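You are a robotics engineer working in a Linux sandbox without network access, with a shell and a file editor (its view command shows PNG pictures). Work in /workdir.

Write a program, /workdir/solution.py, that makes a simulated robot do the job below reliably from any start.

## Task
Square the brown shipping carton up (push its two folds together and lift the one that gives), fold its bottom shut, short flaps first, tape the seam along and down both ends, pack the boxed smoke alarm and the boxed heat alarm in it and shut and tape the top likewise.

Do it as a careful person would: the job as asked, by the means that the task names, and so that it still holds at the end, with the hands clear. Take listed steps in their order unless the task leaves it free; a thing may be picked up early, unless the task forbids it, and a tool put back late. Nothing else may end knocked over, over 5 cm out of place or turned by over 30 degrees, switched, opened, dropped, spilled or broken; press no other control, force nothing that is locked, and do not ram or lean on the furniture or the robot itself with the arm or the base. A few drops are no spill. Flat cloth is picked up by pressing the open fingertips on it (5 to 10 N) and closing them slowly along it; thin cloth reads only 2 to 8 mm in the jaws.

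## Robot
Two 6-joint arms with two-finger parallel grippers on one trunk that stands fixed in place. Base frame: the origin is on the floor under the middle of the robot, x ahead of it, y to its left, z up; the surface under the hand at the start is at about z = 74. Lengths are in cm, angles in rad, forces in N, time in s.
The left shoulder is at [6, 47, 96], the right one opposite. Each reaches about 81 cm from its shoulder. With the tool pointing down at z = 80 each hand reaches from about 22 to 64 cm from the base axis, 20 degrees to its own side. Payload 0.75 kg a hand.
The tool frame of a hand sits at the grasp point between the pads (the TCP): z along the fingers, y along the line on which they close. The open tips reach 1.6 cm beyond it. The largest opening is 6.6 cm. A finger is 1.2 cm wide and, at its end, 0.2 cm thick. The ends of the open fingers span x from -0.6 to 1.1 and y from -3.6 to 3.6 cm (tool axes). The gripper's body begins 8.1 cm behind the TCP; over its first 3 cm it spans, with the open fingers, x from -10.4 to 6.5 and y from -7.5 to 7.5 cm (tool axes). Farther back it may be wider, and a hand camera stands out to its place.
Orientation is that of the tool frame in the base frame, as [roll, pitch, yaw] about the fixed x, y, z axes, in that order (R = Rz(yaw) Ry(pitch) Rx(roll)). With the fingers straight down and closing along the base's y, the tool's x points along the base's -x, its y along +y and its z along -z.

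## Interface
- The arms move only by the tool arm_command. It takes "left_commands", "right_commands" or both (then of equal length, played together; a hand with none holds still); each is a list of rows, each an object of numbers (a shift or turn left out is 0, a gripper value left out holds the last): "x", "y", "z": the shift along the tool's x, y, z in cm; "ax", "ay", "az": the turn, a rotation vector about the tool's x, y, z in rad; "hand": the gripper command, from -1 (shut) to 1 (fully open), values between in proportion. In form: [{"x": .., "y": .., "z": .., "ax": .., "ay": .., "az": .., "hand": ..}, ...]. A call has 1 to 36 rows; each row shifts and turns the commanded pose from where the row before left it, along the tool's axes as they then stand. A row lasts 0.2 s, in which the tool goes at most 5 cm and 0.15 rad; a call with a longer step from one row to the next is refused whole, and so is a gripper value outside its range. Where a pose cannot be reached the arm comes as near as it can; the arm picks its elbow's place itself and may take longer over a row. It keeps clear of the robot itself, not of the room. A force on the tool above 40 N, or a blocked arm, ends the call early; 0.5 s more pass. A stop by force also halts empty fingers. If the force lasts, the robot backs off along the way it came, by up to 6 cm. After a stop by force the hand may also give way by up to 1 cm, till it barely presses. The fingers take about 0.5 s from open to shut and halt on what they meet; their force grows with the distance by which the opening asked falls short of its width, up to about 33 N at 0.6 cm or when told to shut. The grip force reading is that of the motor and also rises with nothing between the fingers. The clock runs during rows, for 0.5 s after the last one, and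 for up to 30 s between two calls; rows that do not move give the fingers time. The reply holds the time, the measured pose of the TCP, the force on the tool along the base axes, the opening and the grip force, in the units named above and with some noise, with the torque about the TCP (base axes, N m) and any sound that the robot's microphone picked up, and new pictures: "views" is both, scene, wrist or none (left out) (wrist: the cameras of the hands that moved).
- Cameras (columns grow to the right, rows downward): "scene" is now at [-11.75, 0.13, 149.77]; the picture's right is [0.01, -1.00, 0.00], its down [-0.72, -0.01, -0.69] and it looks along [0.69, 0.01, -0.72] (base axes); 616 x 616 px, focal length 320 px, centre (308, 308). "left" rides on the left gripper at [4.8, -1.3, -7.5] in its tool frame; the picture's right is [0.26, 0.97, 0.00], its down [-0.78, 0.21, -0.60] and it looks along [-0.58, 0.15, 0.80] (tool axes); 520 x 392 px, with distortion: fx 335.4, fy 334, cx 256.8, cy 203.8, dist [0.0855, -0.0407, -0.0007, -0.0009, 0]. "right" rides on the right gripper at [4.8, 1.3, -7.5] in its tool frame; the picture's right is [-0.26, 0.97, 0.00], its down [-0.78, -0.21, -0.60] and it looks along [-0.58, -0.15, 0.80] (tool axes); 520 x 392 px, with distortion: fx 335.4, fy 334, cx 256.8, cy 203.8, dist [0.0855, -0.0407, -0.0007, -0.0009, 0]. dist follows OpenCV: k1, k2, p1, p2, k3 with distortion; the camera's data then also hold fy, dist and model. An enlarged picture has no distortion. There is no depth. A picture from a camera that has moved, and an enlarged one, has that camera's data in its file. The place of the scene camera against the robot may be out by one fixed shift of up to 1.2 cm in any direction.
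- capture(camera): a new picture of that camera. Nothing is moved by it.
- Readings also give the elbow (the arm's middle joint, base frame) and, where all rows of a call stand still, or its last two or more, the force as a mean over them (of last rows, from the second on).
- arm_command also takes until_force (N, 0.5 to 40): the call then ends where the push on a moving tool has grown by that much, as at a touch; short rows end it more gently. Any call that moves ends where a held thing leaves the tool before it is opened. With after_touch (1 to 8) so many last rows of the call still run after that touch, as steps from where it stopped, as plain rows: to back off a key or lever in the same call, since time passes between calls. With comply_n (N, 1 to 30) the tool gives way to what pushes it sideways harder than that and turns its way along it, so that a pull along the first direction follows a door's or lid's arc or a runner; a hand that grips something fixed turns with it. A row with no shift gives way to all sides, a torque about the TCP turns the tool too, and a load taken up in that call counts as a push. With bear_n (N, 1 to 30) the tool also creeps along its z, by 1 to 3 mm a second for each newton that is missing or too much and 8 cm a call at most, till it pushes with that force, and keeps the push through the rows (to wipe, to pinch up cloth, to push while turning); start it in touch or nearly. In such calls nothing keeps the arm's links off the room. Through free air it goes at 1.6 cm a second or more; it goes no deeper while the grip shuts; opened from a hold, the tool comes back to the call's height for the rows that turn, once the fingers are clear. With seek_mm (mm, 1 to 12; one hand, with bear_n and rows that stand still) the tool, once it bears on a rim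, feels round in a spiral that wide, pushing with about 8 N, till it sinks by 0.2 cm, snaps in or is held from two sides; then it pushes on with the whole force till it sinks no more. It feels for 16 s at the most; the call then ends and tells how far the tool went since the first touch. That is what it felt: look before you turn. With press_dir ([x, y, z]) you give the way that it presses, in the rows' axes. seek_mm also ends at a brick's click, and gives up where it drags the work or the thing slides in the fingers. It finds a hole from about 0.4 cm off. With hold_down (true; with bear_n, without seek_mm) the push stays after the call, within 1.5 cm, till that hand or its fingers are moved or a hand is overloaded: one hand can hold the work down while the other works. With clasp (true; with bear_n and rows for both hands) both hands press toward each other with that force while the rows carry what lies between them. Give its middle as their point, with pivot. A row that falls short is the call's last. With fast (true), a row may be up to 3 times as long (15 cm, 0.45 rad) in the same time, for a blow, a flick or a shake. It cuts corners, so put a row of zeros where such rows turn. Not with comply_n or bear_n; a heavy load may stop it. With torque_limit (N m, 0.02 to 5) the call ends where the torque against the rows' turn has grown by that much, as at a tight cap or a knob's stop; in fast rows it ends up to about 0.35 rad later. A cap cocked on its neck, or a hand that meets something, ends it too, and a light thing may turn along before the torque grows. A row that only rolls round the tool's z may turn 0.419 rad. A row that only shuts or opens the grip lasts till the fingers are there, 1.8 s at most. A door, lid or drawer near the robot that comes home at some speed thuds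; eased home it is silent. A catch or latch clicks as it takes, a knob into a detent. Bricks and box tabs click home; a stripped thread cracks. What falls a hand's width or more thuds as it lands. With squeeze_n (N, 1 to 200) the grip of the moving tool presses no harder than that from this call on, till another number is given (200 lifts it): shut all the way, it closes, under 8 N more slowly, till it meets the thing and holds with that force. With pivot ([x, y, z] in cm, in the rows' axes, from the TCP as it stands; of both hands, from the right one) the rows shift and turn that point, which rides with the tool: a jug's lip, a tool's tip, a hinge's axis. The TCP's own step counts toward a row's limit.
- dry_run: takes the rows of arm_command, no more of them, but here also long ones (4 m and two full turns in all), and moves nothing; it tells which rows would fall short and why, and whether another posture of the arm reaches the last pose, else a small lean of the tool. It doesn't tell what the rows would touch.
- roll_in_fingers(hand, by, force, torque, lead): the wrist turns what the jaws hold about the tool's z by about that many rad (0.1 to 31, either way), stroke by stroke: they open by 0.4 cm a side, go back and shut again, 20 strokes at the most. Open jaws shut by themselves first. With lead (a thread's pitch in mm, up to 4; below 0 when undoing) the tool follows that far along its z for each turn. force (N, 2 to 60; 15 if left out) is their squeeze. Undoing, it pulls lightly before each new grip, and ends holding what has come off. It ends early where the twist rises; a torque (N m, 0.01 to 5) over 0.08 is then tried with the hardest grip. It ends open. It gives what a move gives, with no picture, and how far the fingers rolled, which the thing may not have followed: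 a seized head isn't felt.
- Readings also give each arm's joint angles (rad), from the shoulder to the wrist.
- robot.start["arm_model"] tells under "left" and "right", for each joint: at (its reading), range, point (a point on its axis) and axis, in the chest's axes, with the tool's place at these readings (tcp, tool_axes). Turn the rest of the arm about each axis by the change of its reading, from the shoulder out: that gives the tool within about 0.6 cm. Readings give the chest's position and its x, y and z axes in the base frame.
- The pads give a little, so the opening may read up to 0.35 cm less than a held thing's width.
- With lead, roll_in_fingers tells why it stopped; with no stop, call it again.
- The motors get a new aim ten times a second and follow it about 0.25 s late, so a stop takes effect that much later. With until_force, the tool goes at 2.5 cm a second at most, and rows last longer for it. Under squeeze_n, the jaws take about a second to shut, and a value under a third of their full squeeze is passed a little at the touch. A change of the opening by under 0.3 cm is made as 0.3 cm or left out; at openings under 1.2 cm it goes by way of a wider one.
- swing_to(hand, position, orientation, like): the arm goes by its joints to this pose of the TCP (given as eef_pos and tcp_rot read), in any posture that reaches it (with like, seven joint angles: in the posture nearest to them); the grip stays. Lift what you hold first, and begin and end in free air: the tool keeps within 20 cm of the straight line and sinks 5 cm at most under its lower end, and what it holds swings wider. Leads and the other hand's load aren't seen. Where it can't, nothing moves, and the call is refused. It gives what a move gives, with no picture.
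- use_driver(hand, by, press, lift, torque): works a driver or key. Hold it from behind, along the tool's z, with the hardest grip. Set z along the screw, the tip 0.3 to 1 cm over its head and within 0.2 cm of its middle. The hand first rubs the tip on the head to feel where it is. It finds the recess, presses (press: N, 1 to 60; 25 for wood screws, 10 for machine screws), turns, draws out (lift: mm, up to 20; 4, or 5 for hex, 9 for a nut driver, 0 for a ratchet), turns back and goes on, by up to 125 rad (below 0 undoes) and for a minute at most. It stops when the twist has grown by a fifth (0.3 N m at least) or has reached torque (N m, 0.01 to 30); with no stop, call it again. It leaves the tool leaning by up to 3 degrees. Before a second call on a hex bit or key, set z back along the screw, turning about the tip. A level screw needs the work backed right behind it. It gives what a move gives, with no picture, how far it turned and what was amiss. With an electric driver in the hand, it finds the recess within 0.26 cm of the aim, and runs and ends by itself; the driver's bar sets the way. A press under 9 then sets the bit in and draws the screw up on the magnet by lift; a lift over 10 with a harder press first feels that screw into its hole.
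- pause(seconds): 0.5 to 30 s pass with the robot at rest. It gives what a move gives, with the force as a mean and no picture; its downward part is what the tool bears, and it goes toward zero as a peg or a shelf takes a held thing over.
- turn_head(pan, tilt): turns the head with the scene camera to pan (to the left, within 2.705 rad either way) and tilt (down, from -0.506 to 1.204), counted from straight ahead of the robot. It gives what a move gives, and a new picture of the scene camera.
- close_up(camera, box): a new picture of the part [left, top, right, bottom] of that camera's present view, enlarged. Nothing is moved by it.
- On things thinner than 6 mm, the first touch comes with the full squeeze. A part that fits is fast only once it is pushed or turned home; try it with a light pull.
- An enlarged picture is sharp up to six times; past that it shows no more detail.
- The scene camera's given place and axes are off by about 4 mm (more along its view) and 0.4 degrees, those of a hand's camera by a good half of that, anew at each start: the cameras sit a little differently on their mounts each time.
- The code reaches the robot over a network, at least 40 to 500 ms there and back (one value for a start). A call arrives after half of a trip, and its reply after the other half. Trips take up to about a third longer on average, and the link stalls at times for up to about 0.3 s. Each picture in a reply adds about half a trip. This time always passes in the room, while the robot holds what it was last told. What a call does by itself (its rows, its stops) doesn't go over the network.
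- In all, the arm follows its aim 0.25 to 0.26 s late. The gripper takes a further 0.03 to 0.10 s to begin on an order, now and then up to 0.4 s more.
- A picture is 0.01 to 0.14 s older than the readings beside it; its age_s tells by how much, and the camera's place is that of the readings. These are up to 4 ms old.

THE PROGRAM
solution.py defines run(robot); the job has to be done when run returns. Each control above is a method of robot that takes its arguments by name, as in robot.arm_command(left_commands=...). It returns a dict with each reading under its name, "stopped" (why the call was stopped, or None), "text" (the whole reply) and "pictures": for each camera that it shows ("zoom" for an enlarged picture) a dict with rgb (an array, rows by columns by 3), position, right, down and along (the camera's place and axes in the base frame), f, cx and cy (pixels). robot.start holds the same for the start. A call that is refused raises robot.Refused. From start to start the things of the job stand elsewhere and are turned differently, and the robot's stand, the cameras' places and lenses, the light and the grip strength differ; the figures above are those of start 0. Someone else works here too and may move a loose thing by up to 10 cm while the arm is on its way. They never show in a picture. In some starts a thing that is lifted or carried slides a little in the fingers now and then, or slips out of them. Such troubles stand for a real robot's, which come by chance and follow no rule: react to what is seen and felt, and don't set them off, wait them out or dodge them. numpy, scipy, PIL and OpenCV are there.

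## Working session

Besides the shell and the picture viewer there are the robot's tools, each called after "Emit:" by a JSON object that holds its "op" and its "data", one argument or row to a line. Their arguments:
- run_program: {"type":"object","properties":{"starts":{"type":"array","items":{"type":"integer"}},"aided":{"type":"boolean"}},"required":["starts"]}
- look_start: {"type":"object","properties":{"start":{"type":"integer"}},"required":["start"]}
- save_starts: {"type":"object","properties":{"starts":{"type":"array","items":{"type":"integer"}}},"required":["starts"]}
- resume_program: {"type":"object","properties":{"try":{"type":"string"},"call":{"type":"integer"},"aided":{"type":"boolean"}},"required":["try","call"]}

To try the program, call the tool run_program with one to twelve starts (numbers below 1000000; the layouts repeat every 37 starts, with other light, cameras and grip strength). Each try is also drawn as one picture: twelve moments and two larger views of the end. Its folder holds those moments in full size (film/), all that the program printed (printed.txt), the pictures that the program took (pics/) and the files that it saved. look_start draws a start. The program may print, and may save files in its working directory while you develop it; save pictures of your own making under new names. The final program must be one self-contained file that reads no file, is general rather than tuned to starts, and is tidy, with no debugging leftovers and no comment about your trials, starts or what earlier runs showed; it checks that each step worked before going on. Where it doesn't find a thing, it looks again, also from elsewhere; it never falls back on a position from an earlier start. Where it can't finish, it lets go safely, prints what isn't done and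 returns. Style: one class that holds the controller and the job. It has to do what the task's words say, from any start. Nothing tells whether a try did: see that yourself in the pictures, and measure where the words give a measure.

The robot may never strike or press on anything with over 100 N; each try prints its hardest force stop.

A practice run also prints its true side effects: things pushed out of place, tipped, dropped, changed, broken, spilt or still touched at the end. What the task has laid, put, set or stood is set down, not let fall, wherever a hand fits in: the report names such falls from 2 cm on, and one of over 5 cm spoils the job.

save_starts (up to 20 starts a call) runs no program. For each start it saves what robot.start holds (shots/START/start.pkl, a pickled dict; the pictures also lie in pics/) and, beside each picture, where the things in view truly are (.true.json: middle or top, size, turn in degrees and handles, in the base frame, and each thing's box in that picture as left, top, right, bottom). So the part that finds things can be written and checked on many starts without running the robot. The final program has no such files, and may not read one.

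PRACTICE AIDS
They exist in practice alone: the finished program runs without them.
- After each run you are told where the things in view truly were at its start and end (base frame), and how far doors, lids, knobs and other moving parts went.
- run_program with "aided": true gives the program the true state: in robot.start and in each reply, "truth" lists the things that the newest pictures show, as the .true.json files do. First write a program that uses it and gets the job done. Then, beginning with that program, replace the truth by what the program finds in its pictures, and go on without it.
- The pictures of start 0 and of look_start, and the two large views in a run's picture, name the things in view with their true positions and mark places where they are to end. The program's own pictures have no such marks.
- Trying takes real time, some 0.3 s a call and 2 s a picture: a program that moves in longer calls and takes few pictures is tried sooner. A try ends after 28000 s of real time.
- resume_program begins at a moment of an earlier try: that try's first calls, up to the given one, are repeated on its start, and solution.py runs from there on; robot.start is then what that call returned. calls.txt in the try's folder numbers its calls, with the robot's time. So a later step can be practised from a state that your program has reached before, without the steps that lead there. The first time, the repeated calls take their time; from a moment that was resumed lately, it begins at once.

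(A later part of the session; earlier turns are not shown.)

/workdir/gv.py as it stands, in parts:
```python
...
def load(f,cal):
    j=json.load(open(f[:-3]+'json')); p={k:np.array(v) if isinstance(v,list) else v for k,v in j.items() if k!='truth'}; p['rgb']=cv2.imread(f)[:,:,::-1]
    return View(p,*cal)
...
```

```bash
cd /workdir && ls src/ && grep -n "def pack_box" -A110 src/e_job* | head -220
```

```text
a_head.py
b_things.py
b_vision.py
c_motion.py
d_see.py
e_job.py
z_dev.py
155:    def pack_box(self, name, along, grasp):
156-        """Stands a box in the carton, that far along the seam from its middle."""
157-        if self.is_packed(name):
158-            return
159-        self.park_boxes()
160-        box = self.seen[name][1]
161-        box = Place(box.origin, wrap(box.yaw - 90, 180) + 90)
162-        entry, place = (Place(self.carton.at(0, y, 0), self.carton.yaw + 90).level(TABLE + 2 * BOARD)
163-                        for y in (min(0.7 * along, 0), along))
164-        box = self.take_box(name, box, "right", grasp)
165-        self.move(2.0, right=self.on_box(box, grasp, 14))
166-        self.travel(right=self.on_box(entry, grasp, 22.7))
167-        grasp = self.measure_box(name, grasp)
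168-        self.confirm("carton")
169-        self.move(1.5, right=[self.on_box(entry, grasp, 14), self.on_box(place, grasp, 12)])
170-        self.settle("right")
171-        self.note("over", self.tool_point("right", np.zeros(3)))
172-        self.set_down("right", grasp, place)
173-        self.move(right=self.on_box(entry, grasp, 18, OPEN, 0))
174-        self.go_home("right")
175-        if not self.is_packed(name):
176-            raise Trouble(f"the {name} is not in the carton")
177-
178-    def pack(self):
179-        self.persist(self.spread_long_flaps)
180-        self.persist(self.park_boxes)
181-        for along, offset, lean in ((5.7, 0, 20), (-5.7, 1.7, 0)):
182-            name = max(self.unpacked, key=lambda name: self.seen[name][1].origin[0])
183-            grasp = Aim(vec(offset, 0, BOX[2] - 1.5), rz(-90) @ leaning("right", lean))
184-            self.persist(self.pack_box, name, along, grasp, tries=8)
185-            self.unpacked.remove(name)
186-            self.astray.discard(name)
187-
188-    # ------------------------------------------------------------------------ squaring up
189-
190-    def drag_flat(self, flat, angle, goal):
191-        """Slides the flat carton with both hands, which turns it too, or else with the one that reaches it."""
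192-        def reaches(hand, spot, rot):
193-            return self.hovering(hand, flat, spot, rot, 14) > 0.1
194-
195-        contacts = {hand: ((-2, 11 * side - 1, 1.3), leaning(hand, 30)) for hand, side in SIDE.items()}
196-        if not all(reaches(hand, *contacts[hand]) for hand in SIDE):
197-            contacts = {hand: ((-2, -1, 1.3), rot) for hand, (spot, rot) in contacts.items()
198-                        if reaches(hand, spot, rot)}
199-        if not contacts:
200-            raise Trouble("the flat carton is out of reach")
201-        self.drag("carton", flat, goal, contacts, 2.5 + WIDTH * sin(angle))
202-
203-    def lay_out(self):
204-        """Brings the carton, unless it is well open, to where both hands get at its folds."""
205-        goal = Place(vec(38, max(-12, self.gun_home.origin[1] + 37.5), TABLE), 0)
206-        for _ in range(7):
207-            tube, angle = self.find_tube()
208-            if angle > 35 or tube.distance(goal) < 2 + angle / 4 and abs(tube.yaw) < 5 + angle / 4:
209-                return tube, angle
210-            self.drag_flat(tube, angle, goal)
211-        raise Trouble("the flat carton could not be laid out")
212-
213-    @staticmethod
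214-    def at_fold(hand, fold, across, height, force=(0, 0, 0), lean=27):
215-        """Shut fingertips that far from the left fold and over the table."""
216-        return Aim.touching(fold.at(0, -across, height), fold.rot @ leaning(hand, lean), UPPER_CORNER, 0,
217-                            fold.rot @ vec(*force))
218-
219-    def flank(self, tube):
220-        """Stands the fingertips on the table beside both folds; gives the place of the left ones."""
221-        def both(height):
222-            return {"left": self.at_fold("left", fold, -0.8, height),
223-                    "right": self.at_fold("right", fold, FLAT + 2, height)}
224-
225-        fold = Place(tube.at(0, FLAT / 2, 0), tube.yaw)
226-        self.travel(**both(16))
227-        self.move(2.0, **both(1.3))
228-        self.settle(*SIDE)
229-        self.confirm("carton")
230-        self.touch_down(*SIDE)
231-        return Place(fold.at(0, fold.local(self.tool_point("left", UPPER_CORNER))[1], 0), fold.yaw)
232-
233-    def break_open(self, fold, rise):
234-        """Pushes the folds together and lifts the right one; the tip meets it `rise` over the table."""
235-        def both(press, right):
236-            return {"left": self.at_fold("left", fold, 0, stop, press), "right": self.at_fold("right", fold, *right)}
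237-
238-        def tip(hand):
239-            return fold.local(self.tool_point(hand, UPPER_CORNER))[2]
240-
241-        def swung(angle, radius, push=0):
242-            return both((0, -push / 2, -5), (LENGTH + radius * cos(angle), level + BOARD + radius * sin(angle),
243-                                             (0, push, 0), min(45, 20 + 0.7 * angle)))
244-
245-        stop, level = tip("left"), tip("right") - 1.2 * sin(27)
246-        height = level + rise
247-        for _ in range(4):
248-            self.move(0.6, right=[self.at_fold("right", fold, FLAT + gap, height) for gap in (3.2, 1.4)])
249-            error = tip("right") - level - rise
250-            self.note("q approach", error)
251-            if abs(error) < 0.08:
252-                break
253-            height -= 0.8 * error
254-        self.move(0.6, right=self.at_fold("right", fold, FLAT, height, (0, 2, 0)))
255-        self.move(**both((0, -10, -6), (FLAT - 0.5, height, (0, 18, 0))))
256-        self.note("q pushed", stop, level, tip("left"), tip("right"))
257-        self.move(0.4, right=self.at_fold("right", fold, FLAT - 0.6, level + 3.2, (0, 18, 0)))
258-        self.move_both([swung(20, 17, 8), swung(35, 16.5), swung(50, 16.3), swung(60, 16.3)], 1.0)
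259-        self.note("swung", fold.local(self.tool_point("right", UPPER_CORNER)))
260-        if self.find_tube()[1] < 2 * AJAR:
261-            raise Trouble("the carton did not open")
262-        self.move(1.5, right=[self.at_fold("right", fold, LENGTH + r * cos(a), r * sin(a), lean=45)
263-                              for a, r in ((48, 17.5), (35, 17.5), (22, 17.8), (14, 19), (18, 22))])
264-
265-    @staticmethod
```

```bash
cd /workdir && cat src/c_motion.py
```

```text
class CartonPacker:
    """The controller of both arms, and the job."""

    def __init__(self, robot):
        self.robot = robot
        self.reply = robot.start
        self.aim, self.commanded, self.loaded, self.heading, self.trim = {}, {}, {}, {}, {}
        self.jaw = {hand: None for hand in SIDE}
        self.adrift = set()  # the hands whose command is known only roughly, since a stop
        self.correction = np.zeros(6)  # of the scene camera: a shift and a turn
        self.offset = {hand: np.zeros(6) for hand in SIDE}  # of the joints, from what they read
        self.table_tint = np.zeros(3)
        self.overview = None
        self.gripping, self.put_back = None, None  # the hand that has a box or the gun, and how to be rid of it
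        self.seen = {}  # the shape and place of each thing when it was last found
        self.carton = None
        self.unpacked = list(BOXES)
        self.astray = set()  # the things that were reached for and not set down
        self.bands = dict.fromkeys(BOXES, BAND)  # none shows at the top of a box that stands on a side
        self.gun_home, self.gun_grasp = None, GUN_GRASP
        self.rises = cycle((0.78, 0.68, 0.86, 0.6))  # heights at which to try the right fold
        self.heard = []
        self.gaps = {"bottom": 0.4, "top": -0.1}  # how far off the seam the long flaps gape
        self.endings = cycle(((TAIL, 8), (TAIL - 0.7, 8), (TAIL - 0.7, 5.5)))  # height and push on the far wall
        self.ending = next(self.endings)
        self.taped = set()  # the ends that have had a whole strip
        for hand in SIDE:
            self.restart_from(hand, self.reading(hand))

    # ------------------------------------------------------------------------ motion

    def reading(self, hand):
        rot = Rotation.from_euler("xyz", self.reply[hand + "_tcp_rot"]).as_matrix()
        return Aim(np.array(self.reply[hand + "_eef_pos"], float), rot)

    def measured(self, hand):
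        return offset_pose(hand, self.reading(hand), self.offset[hand])

    def tool_point(self, hand, tip):
        pose = self.measured(hand)
        return pose.pos + pose.rot @ tip

    def miss(self, hand):
        """How far the hand reads off its aim."""
        return self.measured(hand).pos - self.aim[hand].pos

    def opening(self, hand):
        return self.reply[hand + "_gripper_width"]

    def restart_from(self, hand, pose):
        self.commanded[hand], self.aim[hand] = pose, offset_pose(hand, pose, self.offset[hand])
        self.loaded[hand] = inverse(hand, pose.pos, pose.rot) + self.offset[hand]
        self.heading[hand], self.trim[hand] = np.zeros(6), np.zeros(6)

    def command_for(self, hand, aim):
        """The pose to command so that the soft, sticky joints come to rest at the aim."""
        q = inverse(hand, aim.pos, aim.rot)
        pos, rot, jacobian = forward(hand, q)
        if np.linalg.norm(pos - aim.pos) > 1.5:
            raise Trouble(f"the {hand} hand cannot reach {aim.pos.round()}")
        lever = jacobian.T @ np.r_[UP, np.cross(-0.1 * rot[:, 2], UP)]
        loaded = q + (jacobian.T @ aim.wrench + SAG * lever) / STIFFNESS
        self.heading[hand] = np.clip(self.heading[hand] + (loaded - self.loaded[hand]) / 0.002, -1, 1)
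        self.loaded[hand] = loaded
        friction = FRICTION + SHOULDER_FRICTION * abs(lever[1]) * np.eye(6)[1]
        q = loaded + friction * self.heading[hand] + self.trim[hand] - self.offset[hand]
        low = JOINT_LOW + vec(0, 0, 0.22, 0, -0.1, 0)
        return Aim(*forward(hand, np.clip(q, low + 0.01, JOINT_HIGH - 0.01))[:2], aim.jaw)

    def play(self, steps):
        """Runs one row per aim; `steps` has a list of equal length for each moving hand."""
        hands = list(steps)
        poses, sources = [[self.commanded[hand] for hand in hands]], []
        for index, aims in enumerate(zip(*steps.values())):
            before, after = poses[-1], [self.command_for(hand, aim) for hand, aim in zip(hands, aims)]
            parts = max(a.steps_to(b, 4.9, 0.145) for a, b in zip(before, after))
            poses += [[a.toward(b, (i + 1) / parts) for a, b in zip(before, after)] for i in range(parts)]
            sources += [index] * parts
        for first in range(0, len(sources), 36):
            chunk = poses[first:first + 37]
            self.reply = self.robot.arm_command(**{
                hand + "_commands": [self.row(hand, a[i], b[i]) for a, b in zip(chunk, chunk[1:])]
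                for i, hand in enumerate(hands)})
            self.heard += re.findall("rip|snap", "".join(re.findall("heard:.*", self.reply["text"])))
            if self.reply["stopped"] or "out of reach" in self.reply["text"]:
                row = re.search(r"row (\d+)", self.reply["stopped"] or "")
                done = sources[min(first + int(row.group(1)), len(sources) - 1)] if row else 0
                rest = {hand: aims[done:] for hand, aims in steps.items()}
                return self.after_stop(rest)
            self.commanded.update(zip(hands, chunk[-1]))
        self.aim.update({hand: aims[-1] for hand, aims in steps.items()})

    def after_stop(self, rest):
        """Goes on if the jaws merely lost touch with something that they were pushing."""
        reason, aims = self.reply["stopped"], dict(self.aim)
        for hand in SIDE if reason else rest:
            self.restart_from(hand, self.reading(hand))
            self.adrift.add(hand)
            self.jaw[hand] = None
        if not reason or "left the tool" not in reason:
            raise Trouble(reason or "a pose was out of reach")
        if self.gripping and f"({self.gripping} hand)" in reason:
            self.gripping = None
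            raise Trouble("a thing slipped out of the fingers")
        count = len(next(iter(rest.values())))
        self.play({hand: rest.get(hand, [aims[hand]] * count) for hand in SIDE})

    def row(self, hand, before, after):
        values = np.r_[(after.pos - before.pos) @ before.rot, rotvec(before.rot.T @ after.rot)]
        row = dict(zip(("x", "y", "z", "ax", "ay", "az"), values.tolist()))
        if after.jaw is not None and after.jaw != self.jaw[hand]:
            self.jaw[hand] = after.jaw
            row["hand"] = 2 * after.jaw / OPEN - 1
        return row

    def move(self, speed=3.0, **ways):
        """Takes hands in straight lines, side by side, through an aim or a list of aims each."""
        ways = {hand: [self.aim[hand]] + (way if isinstance(way, list) else [way]) for hand, way in ways.items()}
        steps = {hand: [] for hand in ways}
        for leg in range(1, min(map(len, ways.values()))):
            count = max(way[leg - 1].steps_to(way[leg], speed, 0.04 + 0.03 * speed) for way in ways.values())
            for hand, way in ways.items():
                steps[hand] += [way[leg - 1].toward(way[leg], (i + 1) / count) for i in range(count)]
        self.play(steps)

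    def move_both(self, pairs, speed=3.0):
        self.move(speed, **{hand: [pair[hand] for pair in pairs] for hand in pairs[0]})

    def travel(self, **goals):
        """Takes hands by their joints to far poses, never lower than the line from start to goal."""
        ends = {hand: [inverse(hand, aim.pos, aim.rot) for aim in (self.aim[hand], goal)]
                for hand, goal in goals.items()}
        count = 2 + int(max((np.abs(b - a) * vec(15, 13, 11, 8, 8, 7.5)).max() for a, b in ends.values()))
        outline, shares, steps = hand_outline(OPEN), np.linspace(0, 1, count + 1), {}
        for hand, (start, end) in ends.items():
            poses = [forward(hand, start + share * (end - start))[:2] for share in shares]
            lows = np.array([pos[2] + (outline @ rot[2]).min() for pos, rot in poses])
            lifts = np.maximum(lows[0] + shares * (lows[-1] - lows[0]) - lows, 0)
            steps[hand] = [self.aim[hand].toward(goals[hand], share)._replace(pos=pos + lift * UP, rot=rot)
                           for share, (pos, rot), lift in zip(shares, poses, lifts)][1:]
        self.play(steps)

    def settle(self, *hands, limit=1.7):
        """Trims the commands until hands in free air read what they are aimed at."""
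        self.check_arrival(*hands, limit=limit)
        for _ in range(3):
            off = [hand for hand in hands if np.linalg.norm(self.miss(hand)) > 0.15]
            if not off:
                return
            for hand in off:
                aim, pose = self.aim[hand], self.measured(hand)
                error = inverse(hand, aim.pos, aim.rot) - inverse(hand, pose.pos, pose.rot)
                self.trim[hand] = np.clip(self.trim[hand] + 0.8 * error, -0.04, 0.04)
                self.heading[hand] = np.where(np.abs(error) > 0.0015, np.sign(error), self.heading[hand])
            self.play({hand: [self.aim[hand]] for hand in off})

    def check_arrival(self, *hands, limit=1.7):
        for hand in hands:
            self.note("q arrival", np.linalg.norm(self.miss(hand)), self.miss(hand))
            if np.linalg.norm(self.miss(hand)) > limit:
                raise Trouble(f"the {hand} hand ran into something")

    def felt(self, hand):
        """The force on the hand beyond the one it is aimed to exert, judged by how its joints are bent."""
        aim, pose = self.aim[hand], self.measured(hand)
        q = inverse(hand, pose.pos, pose.rot)
        bent = q - inverse(hand, aim.pos, aim.rot)
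        return np.linalg.lstsq(forward(hand, q)[2][:3].T / STIFFNESS[:, None], bent, rcond=None)[0]

    def touch_down(self, *hands):
        """Lowers hands until both their motors and their lag tell of a touch, and aims them at where they rest."""
        def rests(hand):
            force = self.reply[hand + "_force"][2]
            lags = self.felt(hand)[2] > 5 or self.miss(hand)[2] > 0.45
            return force > friction.setdefault(hand, force) + 2.5 and lags

        free, friction = hands, {}
        for _ in range(18):
            self.move(0.11, **{hand: self.aim[hand].shifted(-0.2 * UP) for hand in free})
            self.note("q down", *[np.r_[self.tool_point(hand, TIP)[2], self.miss(hand)[2], self.felt(hand)[2], self.reply[hand + "_force"][2]] for hand in hands])
            free = [hand for hand in free if not rests(hand)]
            if not free:
                self.aim.update({hand: self.aim[hand].shifted(self.miss(hand)[2] * UP) for hand in hands})
                return
        raise Trouble("a hand found nothing to rest on")

    def grip(self, hand, width, put_back):
        self.play({hand: [self.aim[hand]._replace(jaw=0)] * 3})
        if abs(self.opening(hand) - width) > 0.6:
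            raise Trouble(f"the {hand} hand missed what it was to take")
        self.gripping, self.put_back = hand, put_back

    def release(self, hand, jaw=OPEN):
        self.gripping = None
        self.play({hand: [self.aim[hand]._replace(jaw=jaw)] * 3})

    def lift(self, height, *hands):
        """Takes the push off and then raises hands straight up from where they are."""
        relaxed = {hand: self.aim[hand].slack()._replace(pos=self.measured(hand).pos) for hand in hands}
        self.move(2.0, **{hand: [aim, aim.shifted(height * UP)] for hand, aim in relaxed.items()})

    @staticmethod
    def hovering(hand, place, spot, rot, height):
        """The margin of the joints with the fingertips on a spot of a thing, and that high over it."""
        aim = Aim.touching(place.at(*spot), place.rot @ rot, LOWER_CORNER)
        return joint_margin(hand, [aim, aim.shifted(height * UP)])

    def drag(self, name, start, goal, contacts, hover):
        """Slides a thing under open fingertips; `contacts` has each hand's point and axes in the thing's frame."""
        def pressing(place, heights, press=0.0):
            aims = {}
            for (hand, (spot, rot)), height in zip(contacts.items(), np.broadcast_to(heights, len(contacts))):
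                pull = 0.4 * unit(goal.at(*spot) - start.at(*spot) + 0.01)
                aims[hand] = Aim.touching(place.at(*spot) + height * UP, place.rot @ rot, LOWER_CORNER, OPEN,
                                          press * (pull - UP))
            return aims

        self.travel(**{hand: drawn_in(hand, aim) for hand, aim in pressing(start, 14).items()})
        self.move(**pressing(start, hover))
        self.settle(*contacts)
        self.confirm(name)
        self.move(0.5, **pressing(start, 0.6))
        self.touch_down(*contacts)
        levels = [min(self.aim[hand].pos[2] - aim.pos[2], 0.1) for hand, aim in pressing(start, 0).items()]
        self.move_both([pressing(start.toward(goal, share), levels, 9) for share in np.linspace(0, 1, 5)], 1.2)
        self.lift(16, *contacts)
        self.go_home(*contacts)

    def drag_fallen(self, name, start, goal, hand, top):
        """Slides a thing by a spot on its top, with the hand leaning toward its shoulder as far as suits the arm."""
        def ease(rot):
            room = clearance(outline_at(Aim.touching(start.at(*top), start.rot @ rot, LOWER_CORNER)), *DECK_BLOCK)
            margin = min(self.hovering(hand, start, top, rot, 8), self.hovering(hand, goal, top, rot, 16))
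            return min(margin, room / 20, 0.15)

        x, y, _ = start.toward(goal, 0.5).local(SHOULDER[hand])
        rots = [rz(np.degrees(np.arctan2(-y, -x))) @ ry(-lean) @ DOWN for lean in (25, 15, 35, 45, 0, -15)]
        self.drag(name, start, goal, {hand: (top, max(rots, key=ease))}, 2.5)

    def clasp(self, name, clasping, way, squeeze):
        """Carries a thing between both hands; `clasping` gives their aims for a stage of the way, a gap and a push."""
        def raised(stage, gap, height):
            return {hand: aim.shifted(height * UP) for hand, aim in clasping(stage, gap).items()}

        first, last = way[0], way[-1]
        self.travel(**raised(first, 5, 16))
        self.move(**raised(first, 4.5, 10))
        self.confirm(name)
        self.move(2.0, **clasping(first, 3))
        self.settle(*SIDE)
        self.confirm(name)
        self.move_both([clasping(first)] + [clasping(stage, 0, squeeze) for stage in way], 1.2)
        self.note("clasped")
        self.move_both([clasping(last), clasping(last, 3)], 1.0)
        self.move(**raised(last, 6, 16))
        self.go_home(*SIDE)

    def swing(self, hand, pose):
        """Takes a hand in free air to a pose by the robot's own means, after which its command is known exactly."""
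        joints = np.insert(inverse(hand, pose.pos, pose.rot) * JOINT_SIGN[hand], 2, 0)
        try:
            self.reply = self.robot.swing_to(hand=hand, position=pose.pos.tolist(), like=joints.tolist(),
                                             orientation=Rotation.from_matrix(pose.rot).as_euler("xyz").tolist())
        except self.robot.Refused as refusal:
            raise Trouble(f"the {hand} arm found no way") from refusal
        self.restart_from(hand, pose)
        self.adrift.discard(hand)

    def regain_commands(self):
        """Both hands have to be in free air."""
        for hand in sorted(self.adrift):
            with suppress(Trouble):
                self.swing(hand, self.commanded[hand])

    def go_home(self, *hands):
        for hand in hands:
            self.trim[hand] = np.zeros(6)
        self.travel(**{hand: HOME[hand] for hand in hands})

    def rise(self, hand, pose, level):
        """Takes a hand up from a pose to that level, or as far as its arm reaches."""
        way = [drawn_in(hand, pose.shifted(height * UP)) for height in np.arange(0, max(level - pose.pos[2], 5), 2)]
        with suppress(Trouble):
            self.move(2.5, **{hand: way[:1] + list(takewhile(lambda aim: joint_margin(hand, [aim]) > -0.05, way))})

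    def retreat(self, hand):
        """Lets go of whatever a hand touches and takes it out of the way."""
        self.trim[hand] = np.zeros(6)
        eased = self.measured(hand).shifted(0.3 * UP)
        opened = eased._replace(jaw=min(self.opening(hand) + 2.5, OPEN))
        backed = opened.shifted(-3 * opened.rot[:, 2])
        for aims in ([eased, eased, opened, opened], [backed]):
            with suppress(Trouble):
                self.move(2.0, **{hand: aims})
        self.rise(hand, backed, 110)
        try:
            self.go_home(hand)
        except Trouble:
            self.swing(hand, HOME[hand])

    def clear_hands(self):
        """Puts back what is held and takes both hands out of the way."""
        holder = self.gripping
        if holder and self.opening(holder) > 1:
            self.rise(holder, self.measured(holder), 118)
            self.retreat(OTHER[holder])
            self.regain_commands()
            with suppress(Trouble):
                self.put_back()
        self.gripping = None
        for hand in SIDE:
            if np.linalg.norm(self.measured(hand).pos - HOME[hand].pos) > 3:
                self.retreat(hand)

    def persist(self, action, *args, tries=4):
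        """Does something that begins by looking, and begins it again if it goes wrong."""
        for tries_left in reversed(range(tries)):
            self.regain_commands()
            try:
                return action(*args)
            except Trouble as trouble:
                self.note("retry", action.__name__, trouble, loud=True)
                if not tries_left:
                    raise
                self.clear_hands()
```

```bash
cd /workdir && sed -n 1,154p src/e_job.py; grep -n "box held" runs/189_start216/log.txt | cut -c1-200
```

```text
    # ------------------------------------------------------------------------ the boxes

    @staticmethod
    def on_box(place, grasp, height=0.0, jaw=0.0, weight=BOX_WEIGHT):
        """The aim for a grasp, which is given in the box's frame, with the box that high over the place."""
        return Aim(place.at(*grasp.pos) + height * UP, place.rot @ grasp.rot, jaw, np.r_[weight * UP, 0, 0, 0])

    def before_box(self, place, grasp, height):
        """The open hand drawn back from a grasp along its fingers, until it is that much higher."""
        aim = self.on_box(place, grasp, 0, OPEN, 0)
        return aim.shifted(height * aim.rot[:, 2] / aim.rot[2, 2])

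    def other_boxes(self, name):
        return [self.seen[other][1] for other in self.unpacked if other != name]

    def plan_parking(self, box, others, slot):
        """The hand, the grasp and the place in the slot with which a box is moved most easily."""
        plans = []
        for hand, yaw, lean, tilt in product(SIDE, (0, 180), range(-50, 51, 10), (0, -8, 8)):
            grasp = Aim(vec(0, 0, BOX[2] - 1.8), rz(yaw) @ rx(tilt) @ ry(lean) @ DOWN)
            aim = self.on_box(box, grasp)
            taking = joint_margin(hand, [self.before_box(box, grasp, 9), aim, drawn_in(hand, aim.shifted(12 * UP))])
            if taking < 0:
                continue
            points = outline_at(aim)
            room = min([clearance(points, other, BOX) for other in others] + [points[:, 2].min() - TABLE])
            beyond = points[points[:, 2] < TABLE + 28, 0].max() - max(box.origin[0] + 4, 54)
            for place in (Place(slot, 90), Place(slot, -90)):
                margin = min(taking, joint_margin(hand, [self.on_box(place, grasp, h) for h in (0, 7)]))
                cost = (abs(lean) + 4 * abs(tilt) + 4 * max(beyond, 0) + 40 * max(1.5 - room, 0)
                        + 100 * max(0.4 - margin, 0) + 500 * (margin < 0.1))
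                if margin > 0.02:
                    plans.append((cost, hand, grasp, place))
        if not plans:
            raise Trouble("a box is out of reach")
        return min(plans, key=lambda plan: plan[0])[1:]

    def take_box(self, name, box, hand, grasp):
        """Takes a box, aiming by the hand's own camera at the last; gives the place that it had."""
        self.astray.add(name)
        self.travel(**{hand: self.before_box(box, grasp, 9)})
        place = box
        for _ in range(2):
            self.move(**{hand: self.before_box(place, grasp, 6)})
            self.settle(hand)
            place, share = self.look_from(hand).fit(self.seen[name][0], place)
            self.note("q wrist", box.local(place.origin), place.yaw - box.yaw, share)
            if share < 0.4 or place.distance(box) > 4.5 or abs(place.yaw - box.yaw) > 15:
                raise Trouble(f"the {name} has been moved")
            if place.distance(box) < 2:
                break
        self.move(1.0, **{hand: self.before_box(place, grasp, 4.5)})
        self.settle(hand)
        self.move(1.0, **{hand: self.before_box(place, grasp, 0)})
        self.check_arrival(hand)
        self.grip(hand, BOX[1] - 0.2, lambda: self.carry_box(hand, grasp, place, 14))
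        return place

    def carry_box(self, hand, grasp, place, height):
        self.travel(**{hand: drawn_in(hand, self.on_box(place, grasp, height))})
        self.set_down(hand, grasp, place)

    def set_down(self, hand, grasp, place):
        self.move(1.0, **{hand: self.on_box(place, grasp, 1.0)})
        self.settle(hand)
        self.move(0.5, **{hand: self.on_box(place, grasp, -0.3, weight=0)})
        self.release(hand)
        self.move(2.0, **{hand: self.on_box(place, grasp, 7, OPEN, 0)})

    @staticmethod
    def at_side(hand, box, posture, spot, gap=0.0, push=0.0):
        """The back of a shut finger on a side of a fallen box; the spot is y and z in the box's frame."""
        end = SIDE[hand] * np.sign(sin(box.yaw))
        rot = rz(wrap(box.yaw - 90, 180)) @ leaning(hand, 36, *posture)
        return Aim.touching(box.at(end * (BOX[0] / 2 + gap), *spot), rot, TIP, 0,
                            push * (0.1 * UP - end * box.rot[:, 0]))

    def plan_tipping(self, box, others):
        """How much room the hands have to raise the box's end that is toward y, and their best postures."""
        def room(hand, posture):
            aims = [self.at_side(hand, box, posture, spot, gap) for spot in (*TIPPING, (0, 24)) for gap in (0, 5)]
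            points = np.vstack([outline_at(aim, 0) for aim in aims])
            gaps = [clearance(points, other, BOX) for other in others] + [clearance(points, *DECK_BLOCK) - 0.5]
            return min(joint_margin(hand, aims), min(gaps) / 4)

        postures = {hand: max(product((-115, 115), range(-20, 21, 10)), key=partial(room, hand)) for hand in SIDE}
        return min(room(hand, posture) for hand, posture in postures.items()), postures

    def tip_up(self, name, box):
        """Lifts a fallen box by one end, at best its top, so that it swings upright; slides it if it lies awkwardly."""
        for quarter in (0, 90, -90, 180):
            frame = Place(box.origin, box.yaw + quarter)
            room, postures = self.plan_tipping(frame, self.other_boxes(name))
            self.note("q tipping", quarter, room, postures, loud=True)
            if room > 0.12 and abs(sin(frame.yaw)) > 0.6:
                self.bands[name] = 0 if quarter else BAND
                return self.clasp(name, lambda *args: {hand: self.at_side(hand, frame, postures[hand], *args)
                                                       for hand in SIDE}, TIPPING, 12)
        _, y, z = box.origin
        spot = vec(4, np.copysign(12, y), z) if z > DECK - 1 else vec(38, min(y, 10), z)
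        self.drag_fallen(name, box, Place(spot, 90 * round(box.yaw / 90)), "left" if y > 0 else "right", (0, 0, BOX[1]))

    def park(self, name):
        """Stands a box that has been found in the slot on the deck that is farther from the other box."""
        box, others = self.seen[name][1], self.other_boxes(name)
        slot = max(SLOTS, key=lambda slot: sum(np.linalg.norm(slot - other.origin) for other in others))
        hand, grasp, place = self.plan_parking(box, others, slot)
        box = self.take_box(name, box, hand, grasp)
        self.move(2.0, **{hand: drawn_in(hand, self.on_box(box, grasp, DECK + 3 - box.origin[2]))})
        self.carry_box(hand, grasp, place, 3)
        self.go_home(hand)
        self.astray.remove(name)

    def park_boxes(self):
        """Sees to it that the boxes that are not yet packed stand in the slots, out of the way of the carton."""
        def is_parked(box):
            return abs(sin(box.yaw)) > 0.95 and min(np.linalg.norm(box.origin - slot) for slot in SLOTS) < 3

        def turn_of(name):
            x, _, z = boxes[name].origin
            return z < DECK - 1, name in fallen, x

        for _ in range(9):
            fallen = {name: box for name in self.unpacked if (box := self.find_fallen(name))}
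            boxes = {name: fallen.get(name) or self.find_box(name) for name in self.unpacked}
            waiting = [name for name, box in boxes.items() if name in fallen or not is_parked(box)]
            if not waiting:
                return
            name = min(waiting, key=turn_of)
            if name in fallen:
                self.tip_up(name, boxes[name])
            else:
                self.park(name)
        raise Trouble("the boxes could not be set aside")

    def is_packed(self, name):
        """Whether the colour of a box's top shows inside the open carton."""
        self.centre("top")
        tops = self.carton.level(TABLE + 2 * BOARD + BOX[2])
        view = self.look(tops.origin, 18)
        spots = tops.origin + cuboid(range(-8, 9), range(-11, 12), [0]) @ tops.rot.T
        self.note("packed", name, np.sum(view.sample(view.evidence[BOXES[name]], spots) > 0.5))
        return np.sum(view.sample(view.evidence[BOXES[name]], spots) > 0.5) > 8

    def measure_box(self, name, grasp):
        """How a box sits in the right hand, which took it with that grasp."""
        view = self.look(self.aim["right"].pos - 3 * UP, 13)
        held, share = view.fit_grasp(self.seen[name][0], self.measured("right"), grasp)
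        self.note("box held", held.pos - grasp.pos, np.degrees(rotvec(held.rot @ grasp.rot.T)), share)
        if share < 0.2 or held.steps_to(grasp, 1.8, 0.15) > 1:
            raise Trouble(f"the {name} has slid in the fingers")
        return held

177:308 box held [-0.44  0.   -0.19] [-0.  -4.6 -0. ] 0.43  
191:334 box held [0.37 0.   2.99] [0.  0.2 0. ] 0.51  
202:372 box held [0.02 0.   1.39] [ 0.   -4.35  0.  ] 0.50  
```

```bash
cd /workdir && sed -n 170,215p runs/189_start216/log.txt | cut -c1-220; sed -n 325,375p runs/189_start216/calls.txt | cut -c1-200
```

```text
295 packed heat alarm 0  
297 seen smoke alarm (-6.0 -2.9 83.3|90) 0.78  ERR -0.63 0.17 -0.8
299 seen heat alarm (6.8 -2.8 83.3|90) 0.78  ERR -0.70 -0.00 -1.0
301 q arrival 0.15 [-0.06  0.    0.14]  
302 q wrist [-0.27  0.29  0.  ] -4.83 0.82  
303 q arrival 0.14 [ 0.03 -0.05  0.13]  
304 q arrival 0.15 [ 0.12 -0.06  0.06]  
308 box held [-0.44  0.   -0.19] [-0.  -4.6 -0. ] 0.43  
309 still (37.7 -4.6 86.4|1) (37.7 -4.6 86.4|1) 473.30 473.46 0.74  
310 q arrival 0.34 [-0.19 -0.29 -0.01]  
311 over [37.6   0.68 95.41]  
312 q arrival 0.23 [-0.12  0.19  0.04]  
319 seen carton (37.8 -2.3 86.4|3) 0.76 1.99  ERR -0.64 -0.29 -0.8 | (38.4 -2.0 80.5|3) wall 90 B - - - - T 0 -0 - -3
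320 packed heat alarm 34  
321 seen carton (37.8 -2.3 86.4|3) 0.76 2.75  ERR -0.65 -0.32 -0.8 | (38.4 -2.0 80.5|3) wall 90 B - - - - T 0 -0 - -3
322 packed smoke alarm 0  
324 seen smoke alarm (-6.1 -2.9 83.3|90) 0.76  ERR -0.67 0.18 -0.7
326 q arrival 0.21 [-0.21  0.05 -0.  ]  
328 q wrist [-0.17  0.62  0.  ] -4.58 0.89  
329 q arrival 0.09 [-0.02 -0.09  0.01]  
330 q arrival 0.18 [-0.02 -0.18  0.04]  
334 box held [0.37 0.   2.99] [0.  0.2 0. ] 0.51  
335 retry pack_box the smoke alarm has slid in the fingers  | (38.4 -2.0 80.5|3) [37.7 10.2 80.5] [29.7 -2.5 80.5] wall 90 B - - - 90 T 0 -0 -2 -0
342 q arrival 0.28 [-0.14 -0.23  0.1 ]  
352 seen carton (37.8 -2.3 86.4|3) 0.77 3.13  ERR -0.65 -0.29 -0.8 | (38.4 -2.0 80.5|3) wall 90 B - - - - T 0 -0 - -0
353 packed smoke alarm 0  
357 fallen smoke alarm 0 (52.2 -49.9 74.0|56) -0.44 0.81  
361 seen smoke alarm (-6.3 -1.9 83.3|90) 0.81  ERR -0.63 0.21 -1.2
363 q arrival 0.21 [-0.15 -0.14  0.05]  
365 q wrist [-0.19  0.59  0.  ] -4.51 0.89  
366 q arrival 0.31 [-0.01 -0.11 -0.29]  
368 q arrival 0.34 [ 0.08 -0.02  0.33]  
372 box held [0.02 0.   1.39] [ 0.   -4.35  0.  ] 0.50  
373 still (37.8 -2.3 86.4|3) (37.7 -2.3 86.4|3) 348.56 348.74 0.55  
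374 q arrival 0.33 [ 0.13 -0.16  0.26]  
376 over [37.91 -6.36 96.88]  
377 q arrival 0.17 [-0.03  0.12 -0.11]  
385 seen carton (37.8 -2.3 86.4|3) 0.75 1.94  ERR -0.63 -0.31 -0.9 | (38.4 -2.0 80.5|3) wall 90 B - - - - T 0 -0 - -0
386 packed smoke alarm 28  
== 386 t=688 8 folding the top shut
387 seen carton (37.8 -2.3 86.4|3) 0.75 1.86  ERR -0.64 -0.31 -0.9 | (38.4 -2.0 80.5|3) wall 90 B - - - - T 0 -0 - -0
389 q arrival 0.26 [-0.15 -0.17  0.12]  
389 q arrival 0.19 [ 0.05 -0.15  0.1 ]  
392 still (37.8 -2.3 86.4|3) (37.8 -2.3 86.4|3) 480.52 480.52 0.75  
393 short  
394 q arrival 0.14 [-0.07 -0.06 -0.11]  
325 601.3 s arm_command
326 602.1 s arm_command
327 603.0 s arm_command
328 603.1 s close_up
329 604.4 s arm_command
330 606.0 s arm_command
331 607.5 s arm_command
332 609.6 s arm_command
333 613.3 s arm_command
334 613.5 s close_up
335 613.8 s close_up
336 616.8 s arm_command
337 618.4 s arm_command
338 619.5 s arm_command
339 621.0 s arm_command
340 622.6 s arm_command
341 626.5 s arm_command
342 629.7 s arm_command
343 630.6 s arm_command
344 631.4 s arm_command
345 632.7 s arm_command
346 634.1 s arm_command
347 635.6 s arm_command
348 637.0 s arm_command
349 638.1 s arm_command
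350 639.7 s arm_command
351 646.2 s arm_command
352 646.4 s close_up
353 646.7 s close_up
354 647.0 s capture
355 647.5 s close_up
356 647.7 s capture
357 648.1 s close_up
358 648.4 s capture
359 648.8 s close_up
360 649.0 s capture
361 649.4 s close_up
362 656.0 s arm_command
363 656.9 s arm_command
364 657.7 s arm_command
365 657.9 s close_up
366 659.1 s arm_command
367 660.0 s arm_command
368 661.7 s arm_command
369 663.1 s arm_command
370 665.2 s arm_command
371 668.9 s arm_command
372 669.0 s close_up
373 669.3 s close_up
374 671.8 s arm_command
375 672.6 s arm_command
```

```bash
cd /workdir && cat src/z_dev.py; grep -n "def fit_grasp" -A32 src/b_vision.py; grep -n "def look\b" -A25 src/d_see.py; grep -n "def look(" -A25 src/d_see.py
```

```text
# ============================================================================ DEV
import sys, base64, json, pickle, time, traceback
np.set_printoptions(precision=2, suppress=True, linewidth=170)
STATE, FIRST, LAST, NOTES, LOUD = None, 0, 99, True, False
#CONFIG


def fmt(x):
    if isinstance(x, Place): return '(%.1f %.1f %.1f|%.0f)' % (*x.origin, x.yaw)
    if isinstance(x, (float, np.floating)): return '%.2f' % x
    return str(x)


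QUIET = ()


def log(*a, loud=False):
    s = ' '.join(map(fmt, a)); open('log.txt', 'a').write(s + '\n')
    if (loud or LOUD) and not any(q in s for q in QUIET): print(s)


class Counting:
    def __init__(self, robot, n):
        self._r, self.n, self.start, self.Refused, self.heard, self.T, self.pic = robot, n, robot.start, robot.Refused, [], {}, None

    def __getattr__(self, name):
        def call(**kw):
            self.n += 1
            r = getattr(self._r, name)(**kw)
            if r.get('pictures'):
                self.pic = next(iter(r['pictures'].values())); self.truth = r.get('truth') or []
                self.T = {t['name'].replace('brown shipping carton ', ''): t for t in self.truth}
            for l in r['text'].split('\n'):
                if l.startswith('heard'):
                    self.heard.append(l[7:])
                    if set(l[7:].replace(',', ' ').split()) - {'rip', 'snap'}: log('  HEARD', self.n, l[:100], loud=True)
                elif name not in ('dry_run', 'capture', 'close_up', 'turn_head') and not l.startswith(('hardest', 'stops so', 'time', 'left_', 'right_', 'chest', 'head', 'left joints', 'right joints', 'truth')) and l.strip():
                    log('  TEXT', self.n, l[:110], loud='left the tool' not in l)
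            return r
        return call


def true_place(T, name, guess):
    if name in BOXES:
        t = T['boxed ' + name]; return Place(vec(*t['centre'][:2], t['foot_top_z'][0]), guess.yaw + wrap(t['yaw'] - guess.yaw, 180))
    if name == 'tape gun':
        t = T['red tape gun']; return Place(vec(*t['centre'][:2], TABLE), t['yaw'])
    if name == 'carton' and guess.origin[2] > 75: return true_carton(T, guess)
    t = T['inside']; p = Place(vec(*t['top'][:2], TABLE), t['yaw'] + 90)
    return Place(p.at(5.7, -8.5, 0), p.yaw)


class Dev(CartonPacker):
    def save(self, tag, **more):
        cam, name = self.robot.pic, 'g%03d_%s' % (self.robot.n, tag.replace(' ', '_'))
        cv2.imwrite(name + '.png', cam['rgb'][:, :, ::-1])
        json.dump({k: (v.tolist() if hasattr(v, 'tolist') else v) for k, v in cam.items() if k != 'rgb'} | {'truth': self.robot.truth, 'corr': self.correction.tolist(), 'tint': self.table_tint.tolist(), 'read': {k: v for k, v in self.reply.items() if k.startswith(('left', 'right'))}} | more, open(name + '.json', 'w'))

    def state(self):
        T = self.robot.T; g = lambda n, k='now': T.get(n, {}).get(k)
        try: c = fmt(true_carton(T, self.carton))
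        except Exception: c = ''
        r = lambda x: '-' if x is None else '%.0f' % x
        if 'back wall' in T and 'left wall' in T and abs(g('left wall', 'centre')[2] - 88.9) > 0.5 and (g('left bottom flap') or 0) < 5: c += ' %s %s' % (np.array(g('left wall', 'centre')), np.array(g('back wall', 'centre')))
        return f"| {c} wall {r(g('left wall'))} B {' '.join(r(g(n + ' bottom flap')) for n in ('left', 'right', 'front', 'back'))} T {' '.join(r(g(n + ' top flap')) for n in ('left', 'right', 'front', 'back'))}" + self.gun_state()

    def gun_state(self):
        t = self.robot.T.get('red tape gun')
        if not t or t['centre'][2] < 82 or 'handles' not in t: return ''
        try: K = true_carton(self.robot.T, self.carton)
        except Exception: return ''
        c, h = K.local(np.array(t['centre']))[0], K.local(np.array(t['handles'][0]))[0]
        return ' gun x %.1f tilt %s' % (c + (c - h) * 1.5, t.get('tilt'))

    def note(self, tag, *a, loud=False):
        s = ''
        if tag == 'seen':
            if isinstance(a[1], Place):
                self.save(a[0], place=[*a[1].origin, a[1].yaw])
                try:
                    t = true_place(self.robot.T, a[0], a[1]); e = (a[1].origin - t.origin)[:2]; s = 'ERR %.2f %.2f %.1f' % (*e, wrap(a[1].yaw - t.yaw))
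                    if a[0] in ('carton', 'lying carton'): s += ' ' + self.state()
                except Exception: pass
        elif tag in ('tip', 'box held', 'gun held'): self.save(tag, offset=[o.tolist() for o in self.offset.values()])
        elif tag == 'still': self.save(tag, place=[*a[0].origin, a[0].yaw])
        elif tag not in ('roll', 'calibrated') and not tag.startswith('q ') and (NOTES is True or any(tag.startswith(n) for n in NOTES) or tag in ('end', 'failed', 'retry')):
            self.look(self.carton.origin if self.carton else vec(38, -10, 80), 30); self.save(tag); s = self.state()
        log(self.robot.n, tag, *a, ' '.join(self.robot.heard), s, loud=loud); self.robot.heard.clear()

    def checkpoint(self, tag):
        st = {k: v for k, v in self.__dict__.items() if k not in ('robot', 'reply', 'overview', 'put_back', 'gun_rest', 'rises', 'endings', 'seen', 'play')}
        plain = lambda v: ({'_t': type(v).__name__, 'v': tuple(v)} if isinstance(v, (Aim, Place)) else {k: plain(x) for k, x in v.items()} if isinstance(v, dict) else v)
        open('cp_%03d_%s.b64' % (self.robot.n, tag.replace(' ', '_')), 'wb').write(base64.b64encode(pickle.dumps((self.robot.n, plain(st)))))
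        log('==', self.robot.n, 't=%.0f' % self.reply['time'], tag)


def true_carton(T, guess):
    yaws = [np.degrees(np.arctan2(t['axis'][1], t['axis'][0])) for n, t in T.items() if 'flap' in n and n[0] in 'fb']
    yaws = yaws or [np.degrees(np.arctan2(t['axis'][1], t['axis'][0])) + 90 for n, t in T.items() if 'flap' in n]
    yaw = guess.yaw + np.mean([wrap(y + 90 - guess.yaw, 180) for y in yaws])
    walls = {n: np.array(T[n]['centre']) for n in ('left wall', 'right wall', 'back wall', 'brown shipping carton') if n in T}
    for a, b in (('left wall', 'right wall'), ('back wall', 'brown shipping carton')):
        if a in walls and b in walls: return Place((walls[a] + walls[b]) / 2, yaw)
    cs = []
    for n, w in walls.items():
        d = rz(yaw) @ (vec(0, 12.17, 0) if n[0] in 'lr' else vec(8.67, 0, 0))
        cs.append(min((w + d, w - d), key=lambda c: np.linalg.norm((c - guess.origin)[:2])))
    return Place(np.mean(cs, axis=0), yaw)


def run(robot):
    n, st = pickle.loads(base64.b64decode(STATE)) if STATE else (0, {})
    job = Dev(Counting(robot, n))
    rich = lambda v: ({'Aim': Aim, 'Place': Place}[v['_t']](*v['v']) if '_t' in v else {k: rich(x) for k, x in v.items()}) if isinstance(v, dict) else v
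    job.__dict__.update(rich(st))
    if 'gun_rest' in st: job.gun_home = job.gun_rest
    try:
        if 'custom' in globals(): return custom(job)
        for i, (name, step) in enumerate(job.steps()):
            if FIRST <= i <= LAST:
                job.checkpoint('%d %s' % (i, name)); step()
        job.checkpoint('%d end' % (LAST + 1)); job.note('end', loud=True)
    except Exception:
        log('FAILED', repr(sys.exc_info()[1])[:200], [f'{f.name}:{f.lineno}' for f in traceback.extract_tb(sys.exc_info()[2])][1:], loud=True); job.note('failed', loud=True)
186:    def fit_grasp(self, shape, pose, grasp):
187-        """How a thing sits between pads that close along its y, and the share of evidence."""
188-        def slid(values):
189-            return Aim(grasp.pos + vec(values[0], 0, values[1]), ry(3 * values[2]) @ grasp.rot)
190-
191-        best = slid(self.climb(shape, lambda values: [Frame.held(pose, slid(values))], 3))
192-        return best, self.cover(shape, Frame.held(pose, best))[1]
193-
194-    def search(self, shape, spots, yaws, forms):
195-        """The likeliest place and form of a shape whose first solid is over one of the spots."""
196-        guesses = []
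197-        for form in forms:
198-            colour, solids = next(iter(shape(UP, *form).items()))
199-            middle = solids[0].mean(axis=0)
200-            layer = cv2.dilate(self.evidence[colour], np.ones((5, 5)))
201-            guesses += [(Place(spot - rz(yaw) @ (middle * vec(1, 1, 0)), yaw), *form) for yaw in yaws
202-                        for spot in spots[self.sample(layer, spots + middle[2] * UP) > 0.5]]
203-        guesses = sorted(guesses, key=lambda guess: -self.cover(shape, *guess)[0])[:5]
204-        fits = [self.fit(shape, *guess)[:-1] for guess in guesses]
205-        return max(fits, key=lambda fit: self.cover(shape, *fit)[0], default=None)
206-
207-    def fingertips(self, pose):
208-        """The pixel at which the tips of a hand's shut fingers are seen, and how clearly."""
209-        tip = pose.pos + pose.rot @ TIP
210-        radius, reach = (int(size * self.scale(tip)) for size in (1.6, 3.5))
211-        corner = self.pixels(tip).astype(int) - radius
212-        disc = cv2.circle(np.zeros((2 * radius + 1,) * 2, np.float32), (radius, radius), radius, 1, -1)
213-        fingers = self.mask([pose.pos + SHUT_FINGERS @ pose.rot.T], corner, disc.shape)
214-        template = disc * (fingers - fingers[disc > 0].mean()).astype(np.float32)
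215-        window = cv2.getRectSubPix(self.evidence["dark"], (2 * (radius + reach) + 1,) * 2,
216-                                   tuple(map(float, corner + radius)))
217-        _, match, _, found = cv2.minMaxLoc(cv2.matchTemplate(window, template, cv2.TM_CCORR))
218-        return self.pixels(tip) + found - reach, match / np.abs(template).sum()
4:    def look(self, centre=None, size=0):
5-        """The scene, or so many centimetres all round a point of it."""
6-        if centre is None or self.overview is None:
7-            picture = self.robot.capture(camera="scene")["pictures"]["scene"]
8-            self.overview = View(picture, self.correction, self.table_tint)
9-        if centre is None:
10-            return self.overview
11-        limit = vec(*self.overview.tint.shape[1::-1])
12-        half = min(size * self.overview.scale(centre), limit.min() / 2)
13-        middle = np.clip(self.overview.pixels(centre), half, limit - half)
14-        box = np.r_[middle - half, middle + half].astype(int).tolist()
15-        return View(self.robot.close_up(camera="scene", box=box)["pictures"]["zoom"], self.correction, self.table_tint)
16-
17-    def look_at(self, shape, place, *form):
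18-        points = np.vstack(sum(shape(UP, *form).values(), []))
19-        low, high = points.min(axis=0), points.max(axis=0)
20-        return self.look(place.at(*(low + high) / 2), np.linalg.norm(high - low) / 2 + 7)
21-
22-    def look_from(self, hand):
23-        """What the camera of a hand at rest shows."""
24-        picture = self.robot.close_up(camera=hand, box=HAND_VIEW)["pictures"]["zoom"]
25-        read, pose = self.reading(hand), self.measured(hand)
26-        rot = pose.rot @ read.rot.T
27-        placed = {axis: rot @ picture[axis] for axis in ("right", "down", "along")}
28-        placed["position"] = pose.pos + rot @ (picture["position"] - read.pos)
29-        return View({**picture, **placed}, np.zeros(6), self.table_tint)
4:    def look(self, centre=None, size=0):
5-        """The scene, or so many centimetres all round a point of it."""
6-        if centre is None or self.overview is None:
7-            picture = self.robot.capture(camera="scene")["pictures"]["scene"]
8-            self.overview = View(picture, self.correction, self.table_tint)
9-        if centre is None:
10-            return self.overview
11-        limit = vec(*self.overview.tint.shape[1::-1])
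12-        half = min(size * self.overview.scale(centre), limit.min() / 2)
13-        middle = np.clip(self.overview.pixels(centre), half, limit - half)
14-        box = np.r_[middle - half, middle + half].astype(int).tolist()
15-        return View(self.robot.close_up(camera="scene", box=box)["pictures"]["zoom"], self.correction, self.table_tint)
16-
17-    def look_at(self, shape, place, *form):
18-        points = np.vstack(sum(shape(UP, *form).values(), []))
19-        low, high = points.min(axis=0), points.max(axis=0)
20-        return self.look(place.at(*(low + high) / 2), np.linalg.norm(high - low) / 2 + 7)
21-
22-    def look_from(self, hand):
23-        """What the camera of a hand at rest shows."""
24-        picture = self.robot.close_up(camera=hand, box=HAND_VIEW)["pictures"]["zoom"]
25-        read, pose = self.reading(hand), self.measured(hand)
26-        rot = pose.rot @ read.rot.T
27-        placed = {axis: rot @ picture[axis] for axis in ("right", "down", "along")}
28-        placed["position"] = pose.pos + rot @ (picture["position"] - read.pos)
29-        return View({**picture, **placed}, np.zeros(6), self.table_tint)
```

```bash
cd /workdir && python3 - <<'E'
import json,glob,numpy as np
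for f in sorted(glob.glob('runs/189_start216/g*_box_held.json'))+sorted(glob.glob('runs/189_start209/g*_box_held.json')):
    d=json.load(open(f)); r=d['read']
    print(f, r['right_eef_pos'], r['right_tcp_rot'], r['right_gripper_width'], r['right_force'], r.get('right_joint angles'), d.get('age_s'))
    print('   off',np.round(d['offset'][1],3))
    for t in d['truth']:
        if 'alarm' in t['name']: print('   ',{k:t[k] for k in t if k in('name','centre','size','yaw','tilt','foot_top_z')})
E
python3 vs.py 3 500 runs/189_start216/g308_box_held runs/189_start216/g334_box_held runs/189_start216/g372_box_held; cat vs.py
```

```text
runs/189_start216/g308_box_held.json [37.8, -3.67, 106.8] [-3.117, 0.41, -1.555] 5.02 [-10.2, -11.6, -7.9] [0.845, 0.417, 0.0, 1.016, 0.258, 1.389, -0.744] 0.034
   off [-0.007 -0.001  0.008 -0.021  0.051  0.   ]
    {'name': 'boxed smoke alarm', 'centre': [-5.4, -3.1, 88.5], 'size': [10.4, 5.2, 10.4], 'yaw': -89.0, 'tilt': 0, 'foot_top_z': [83.3, 93.7]}
    {'name': 'boxed heat alarm', 'centre': [38.4, -4.0, 102.6], 'size': [10.4, 5.2, 10.4], 'yaw': 97.0, 'tilt': 1, 'foot_top_z': [97.3, 107.8]}
runs/189_start216/g334_box_held.json [37.68, -4.7, 103.64] [3.091, -0.012, -1.51] 5.02 [0.8, 0.4, 1.2] [0.916, 0.819, 0.0, 0.36, 0.033, 2.005, -0.702] 0.035
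   off [-0.007 -0.001  0.008 -0.021  0.051  0.   ]
    {'name': 'boxed smoke alarm', 'centre': [37.4, -7.9, 97.7], 'size': [10.4, 5.2, 10.4], 'yaw': -82.0, 'tilt': 8, 'foot_top_z': [92.1, 103.3]}
    {'name': 'boxed heat alarm', 'centre': [38.9, 4.7, 79.9], 'size': [10.4, 5.2, 10.4], 'yaw': 93.0, 'tilt': 0, 'foot_top_z': [74.7, 85.1]}
runs/189_start216/g372_box_held.json [37.44, -4.83, 103.48] [3.098, -0.028, -1.519] 5.02 [-10.4, -14.6, -7.5] [0.925, 0.794, 0.0, 0.415, 0.016, 1.983, -0.693] 0.05
   off [-0.007 -0.001  0.008 -0.021  0.051  0.   ]
    {'name': 'boxed smoke alarm', 'centre': [37.7, -7.9, 99.2], 'size': [10.4, 5.2, 10.4], 'yaw': -82.0, 'tilt': 7, 'foot_top_z': [93.3, 105.0]}
    {'name': 'boxed heat alarm', 'centre': [38.9, 4.7, 79.9], 'size': [10.4, 5.2, 10.4], 'yaw': 93.0, 'tilt': 0, 'foot_top_z': [74.7, 85.1]}
runs/189_start209/g465_box_held.json [39.04, -4.98, 106.03] [-3.109, 0.337, -1.503] 5.05 [-10.5, -10.9, -7.2] [0.824, 0.459, 0.0, 0.956, 0.22, 1.47, -0.805] 0.029
   off [-0.011 -0.003 -0.003  0.038  0.018 -0.   ]
    {'name': 'boxed smoke alarm', 'centre': [-5.8, -4.2, 88.5], 'size': [10.4, 5.2, 10.4], 'yaw': -92.0, 'tilt': 0, 'foot_top_z': [83.3, 93.7]}
    {'name': 'boxed heat alarm', 'centre': [39.2, -6.4, 103.1], 'size': [10.4, 5.2, 10.4], 'yaw': 93.0, 'tilt': 1, 'foot_top_z': [97.7, 108.4]}
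runs/189_start209/g496_box_held.json [39.1, -7.16, 106.15] [-3.109, -0.012, -1.521] 5.05 [-11.7, -14.7, -9.9] [0.89, 0.677, 0.0, 0.539, -0.035, 1.915, -0.744] 0.03
   off [-0.011 -0.003 -0.003  0.038  0.018 -0.   ]
    {'name': 'boxed smoke alarm', 'centre': [39.4, -9.8, 103.0], 'size': [10.4, 5.2, 10.4], 'yaw': -86.0, 'tilt': 1, 'foot_top_z': [97.6, 108.3]}
    {'name': 'boxed heat alarm', 'centre': [38.8, 0.6, 79.9], 'size': [10.4, 5.2, 10.4], 'yaw': 93.0, 'tilt': 0, 'foot_top_z': [74.7, 85.1]}
import sys,glob,cv2,numpy as np
# vs.py cols size pattern... -> m.png
cols,size=int(sys.argv[1]),int(sys.argv[2]); ims=[]
for p in sys.argv[3:]:
    for f in sorted(glob.glob('runs/'+p+'*.png')):
        im=cv2.resize(cv2.imread(f),(size,size),interpolation=cv2.INTER_AREA); im=(255*(im/255.)**0.7).astype(np.uint8)
        cv2.putText(im,f.split('/')[-1][:-4],(3,14),0,0.45,(0,255,255),1); ims.append(im)
while len(ims)%cols: ims.append(ims[0]*0)
cv2.imwrite('m.png',np.vstack([np.hstack(ims[i:i+cols]) for i in range(0,len(ims),cols)]))Traceback (most recent call last):
  File "/workdir/vs.py", line 9, in <module>
    cv2.imwrite('m.png',np.vstack([np.hstack(ims[i:i+cols]) for i in range(0,len(ims),cols)]))
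                        ~~~~~~~~~^^^^^^^^^^^^^^^^^^^^^^^^^^^^^^^^^^^^^^^^^^^^^^^^^^^^^^^^^^^^
    return _nx.concatenate(arrs, 0, dtype=dtype, casting=casting)
           ~~~~~~~~~~~~~~~^^^^^^^^^^^^^^^^^^^^^^^^^^^^^^^^^^^^^^^
ValueError: need at least one array to concatenate
```

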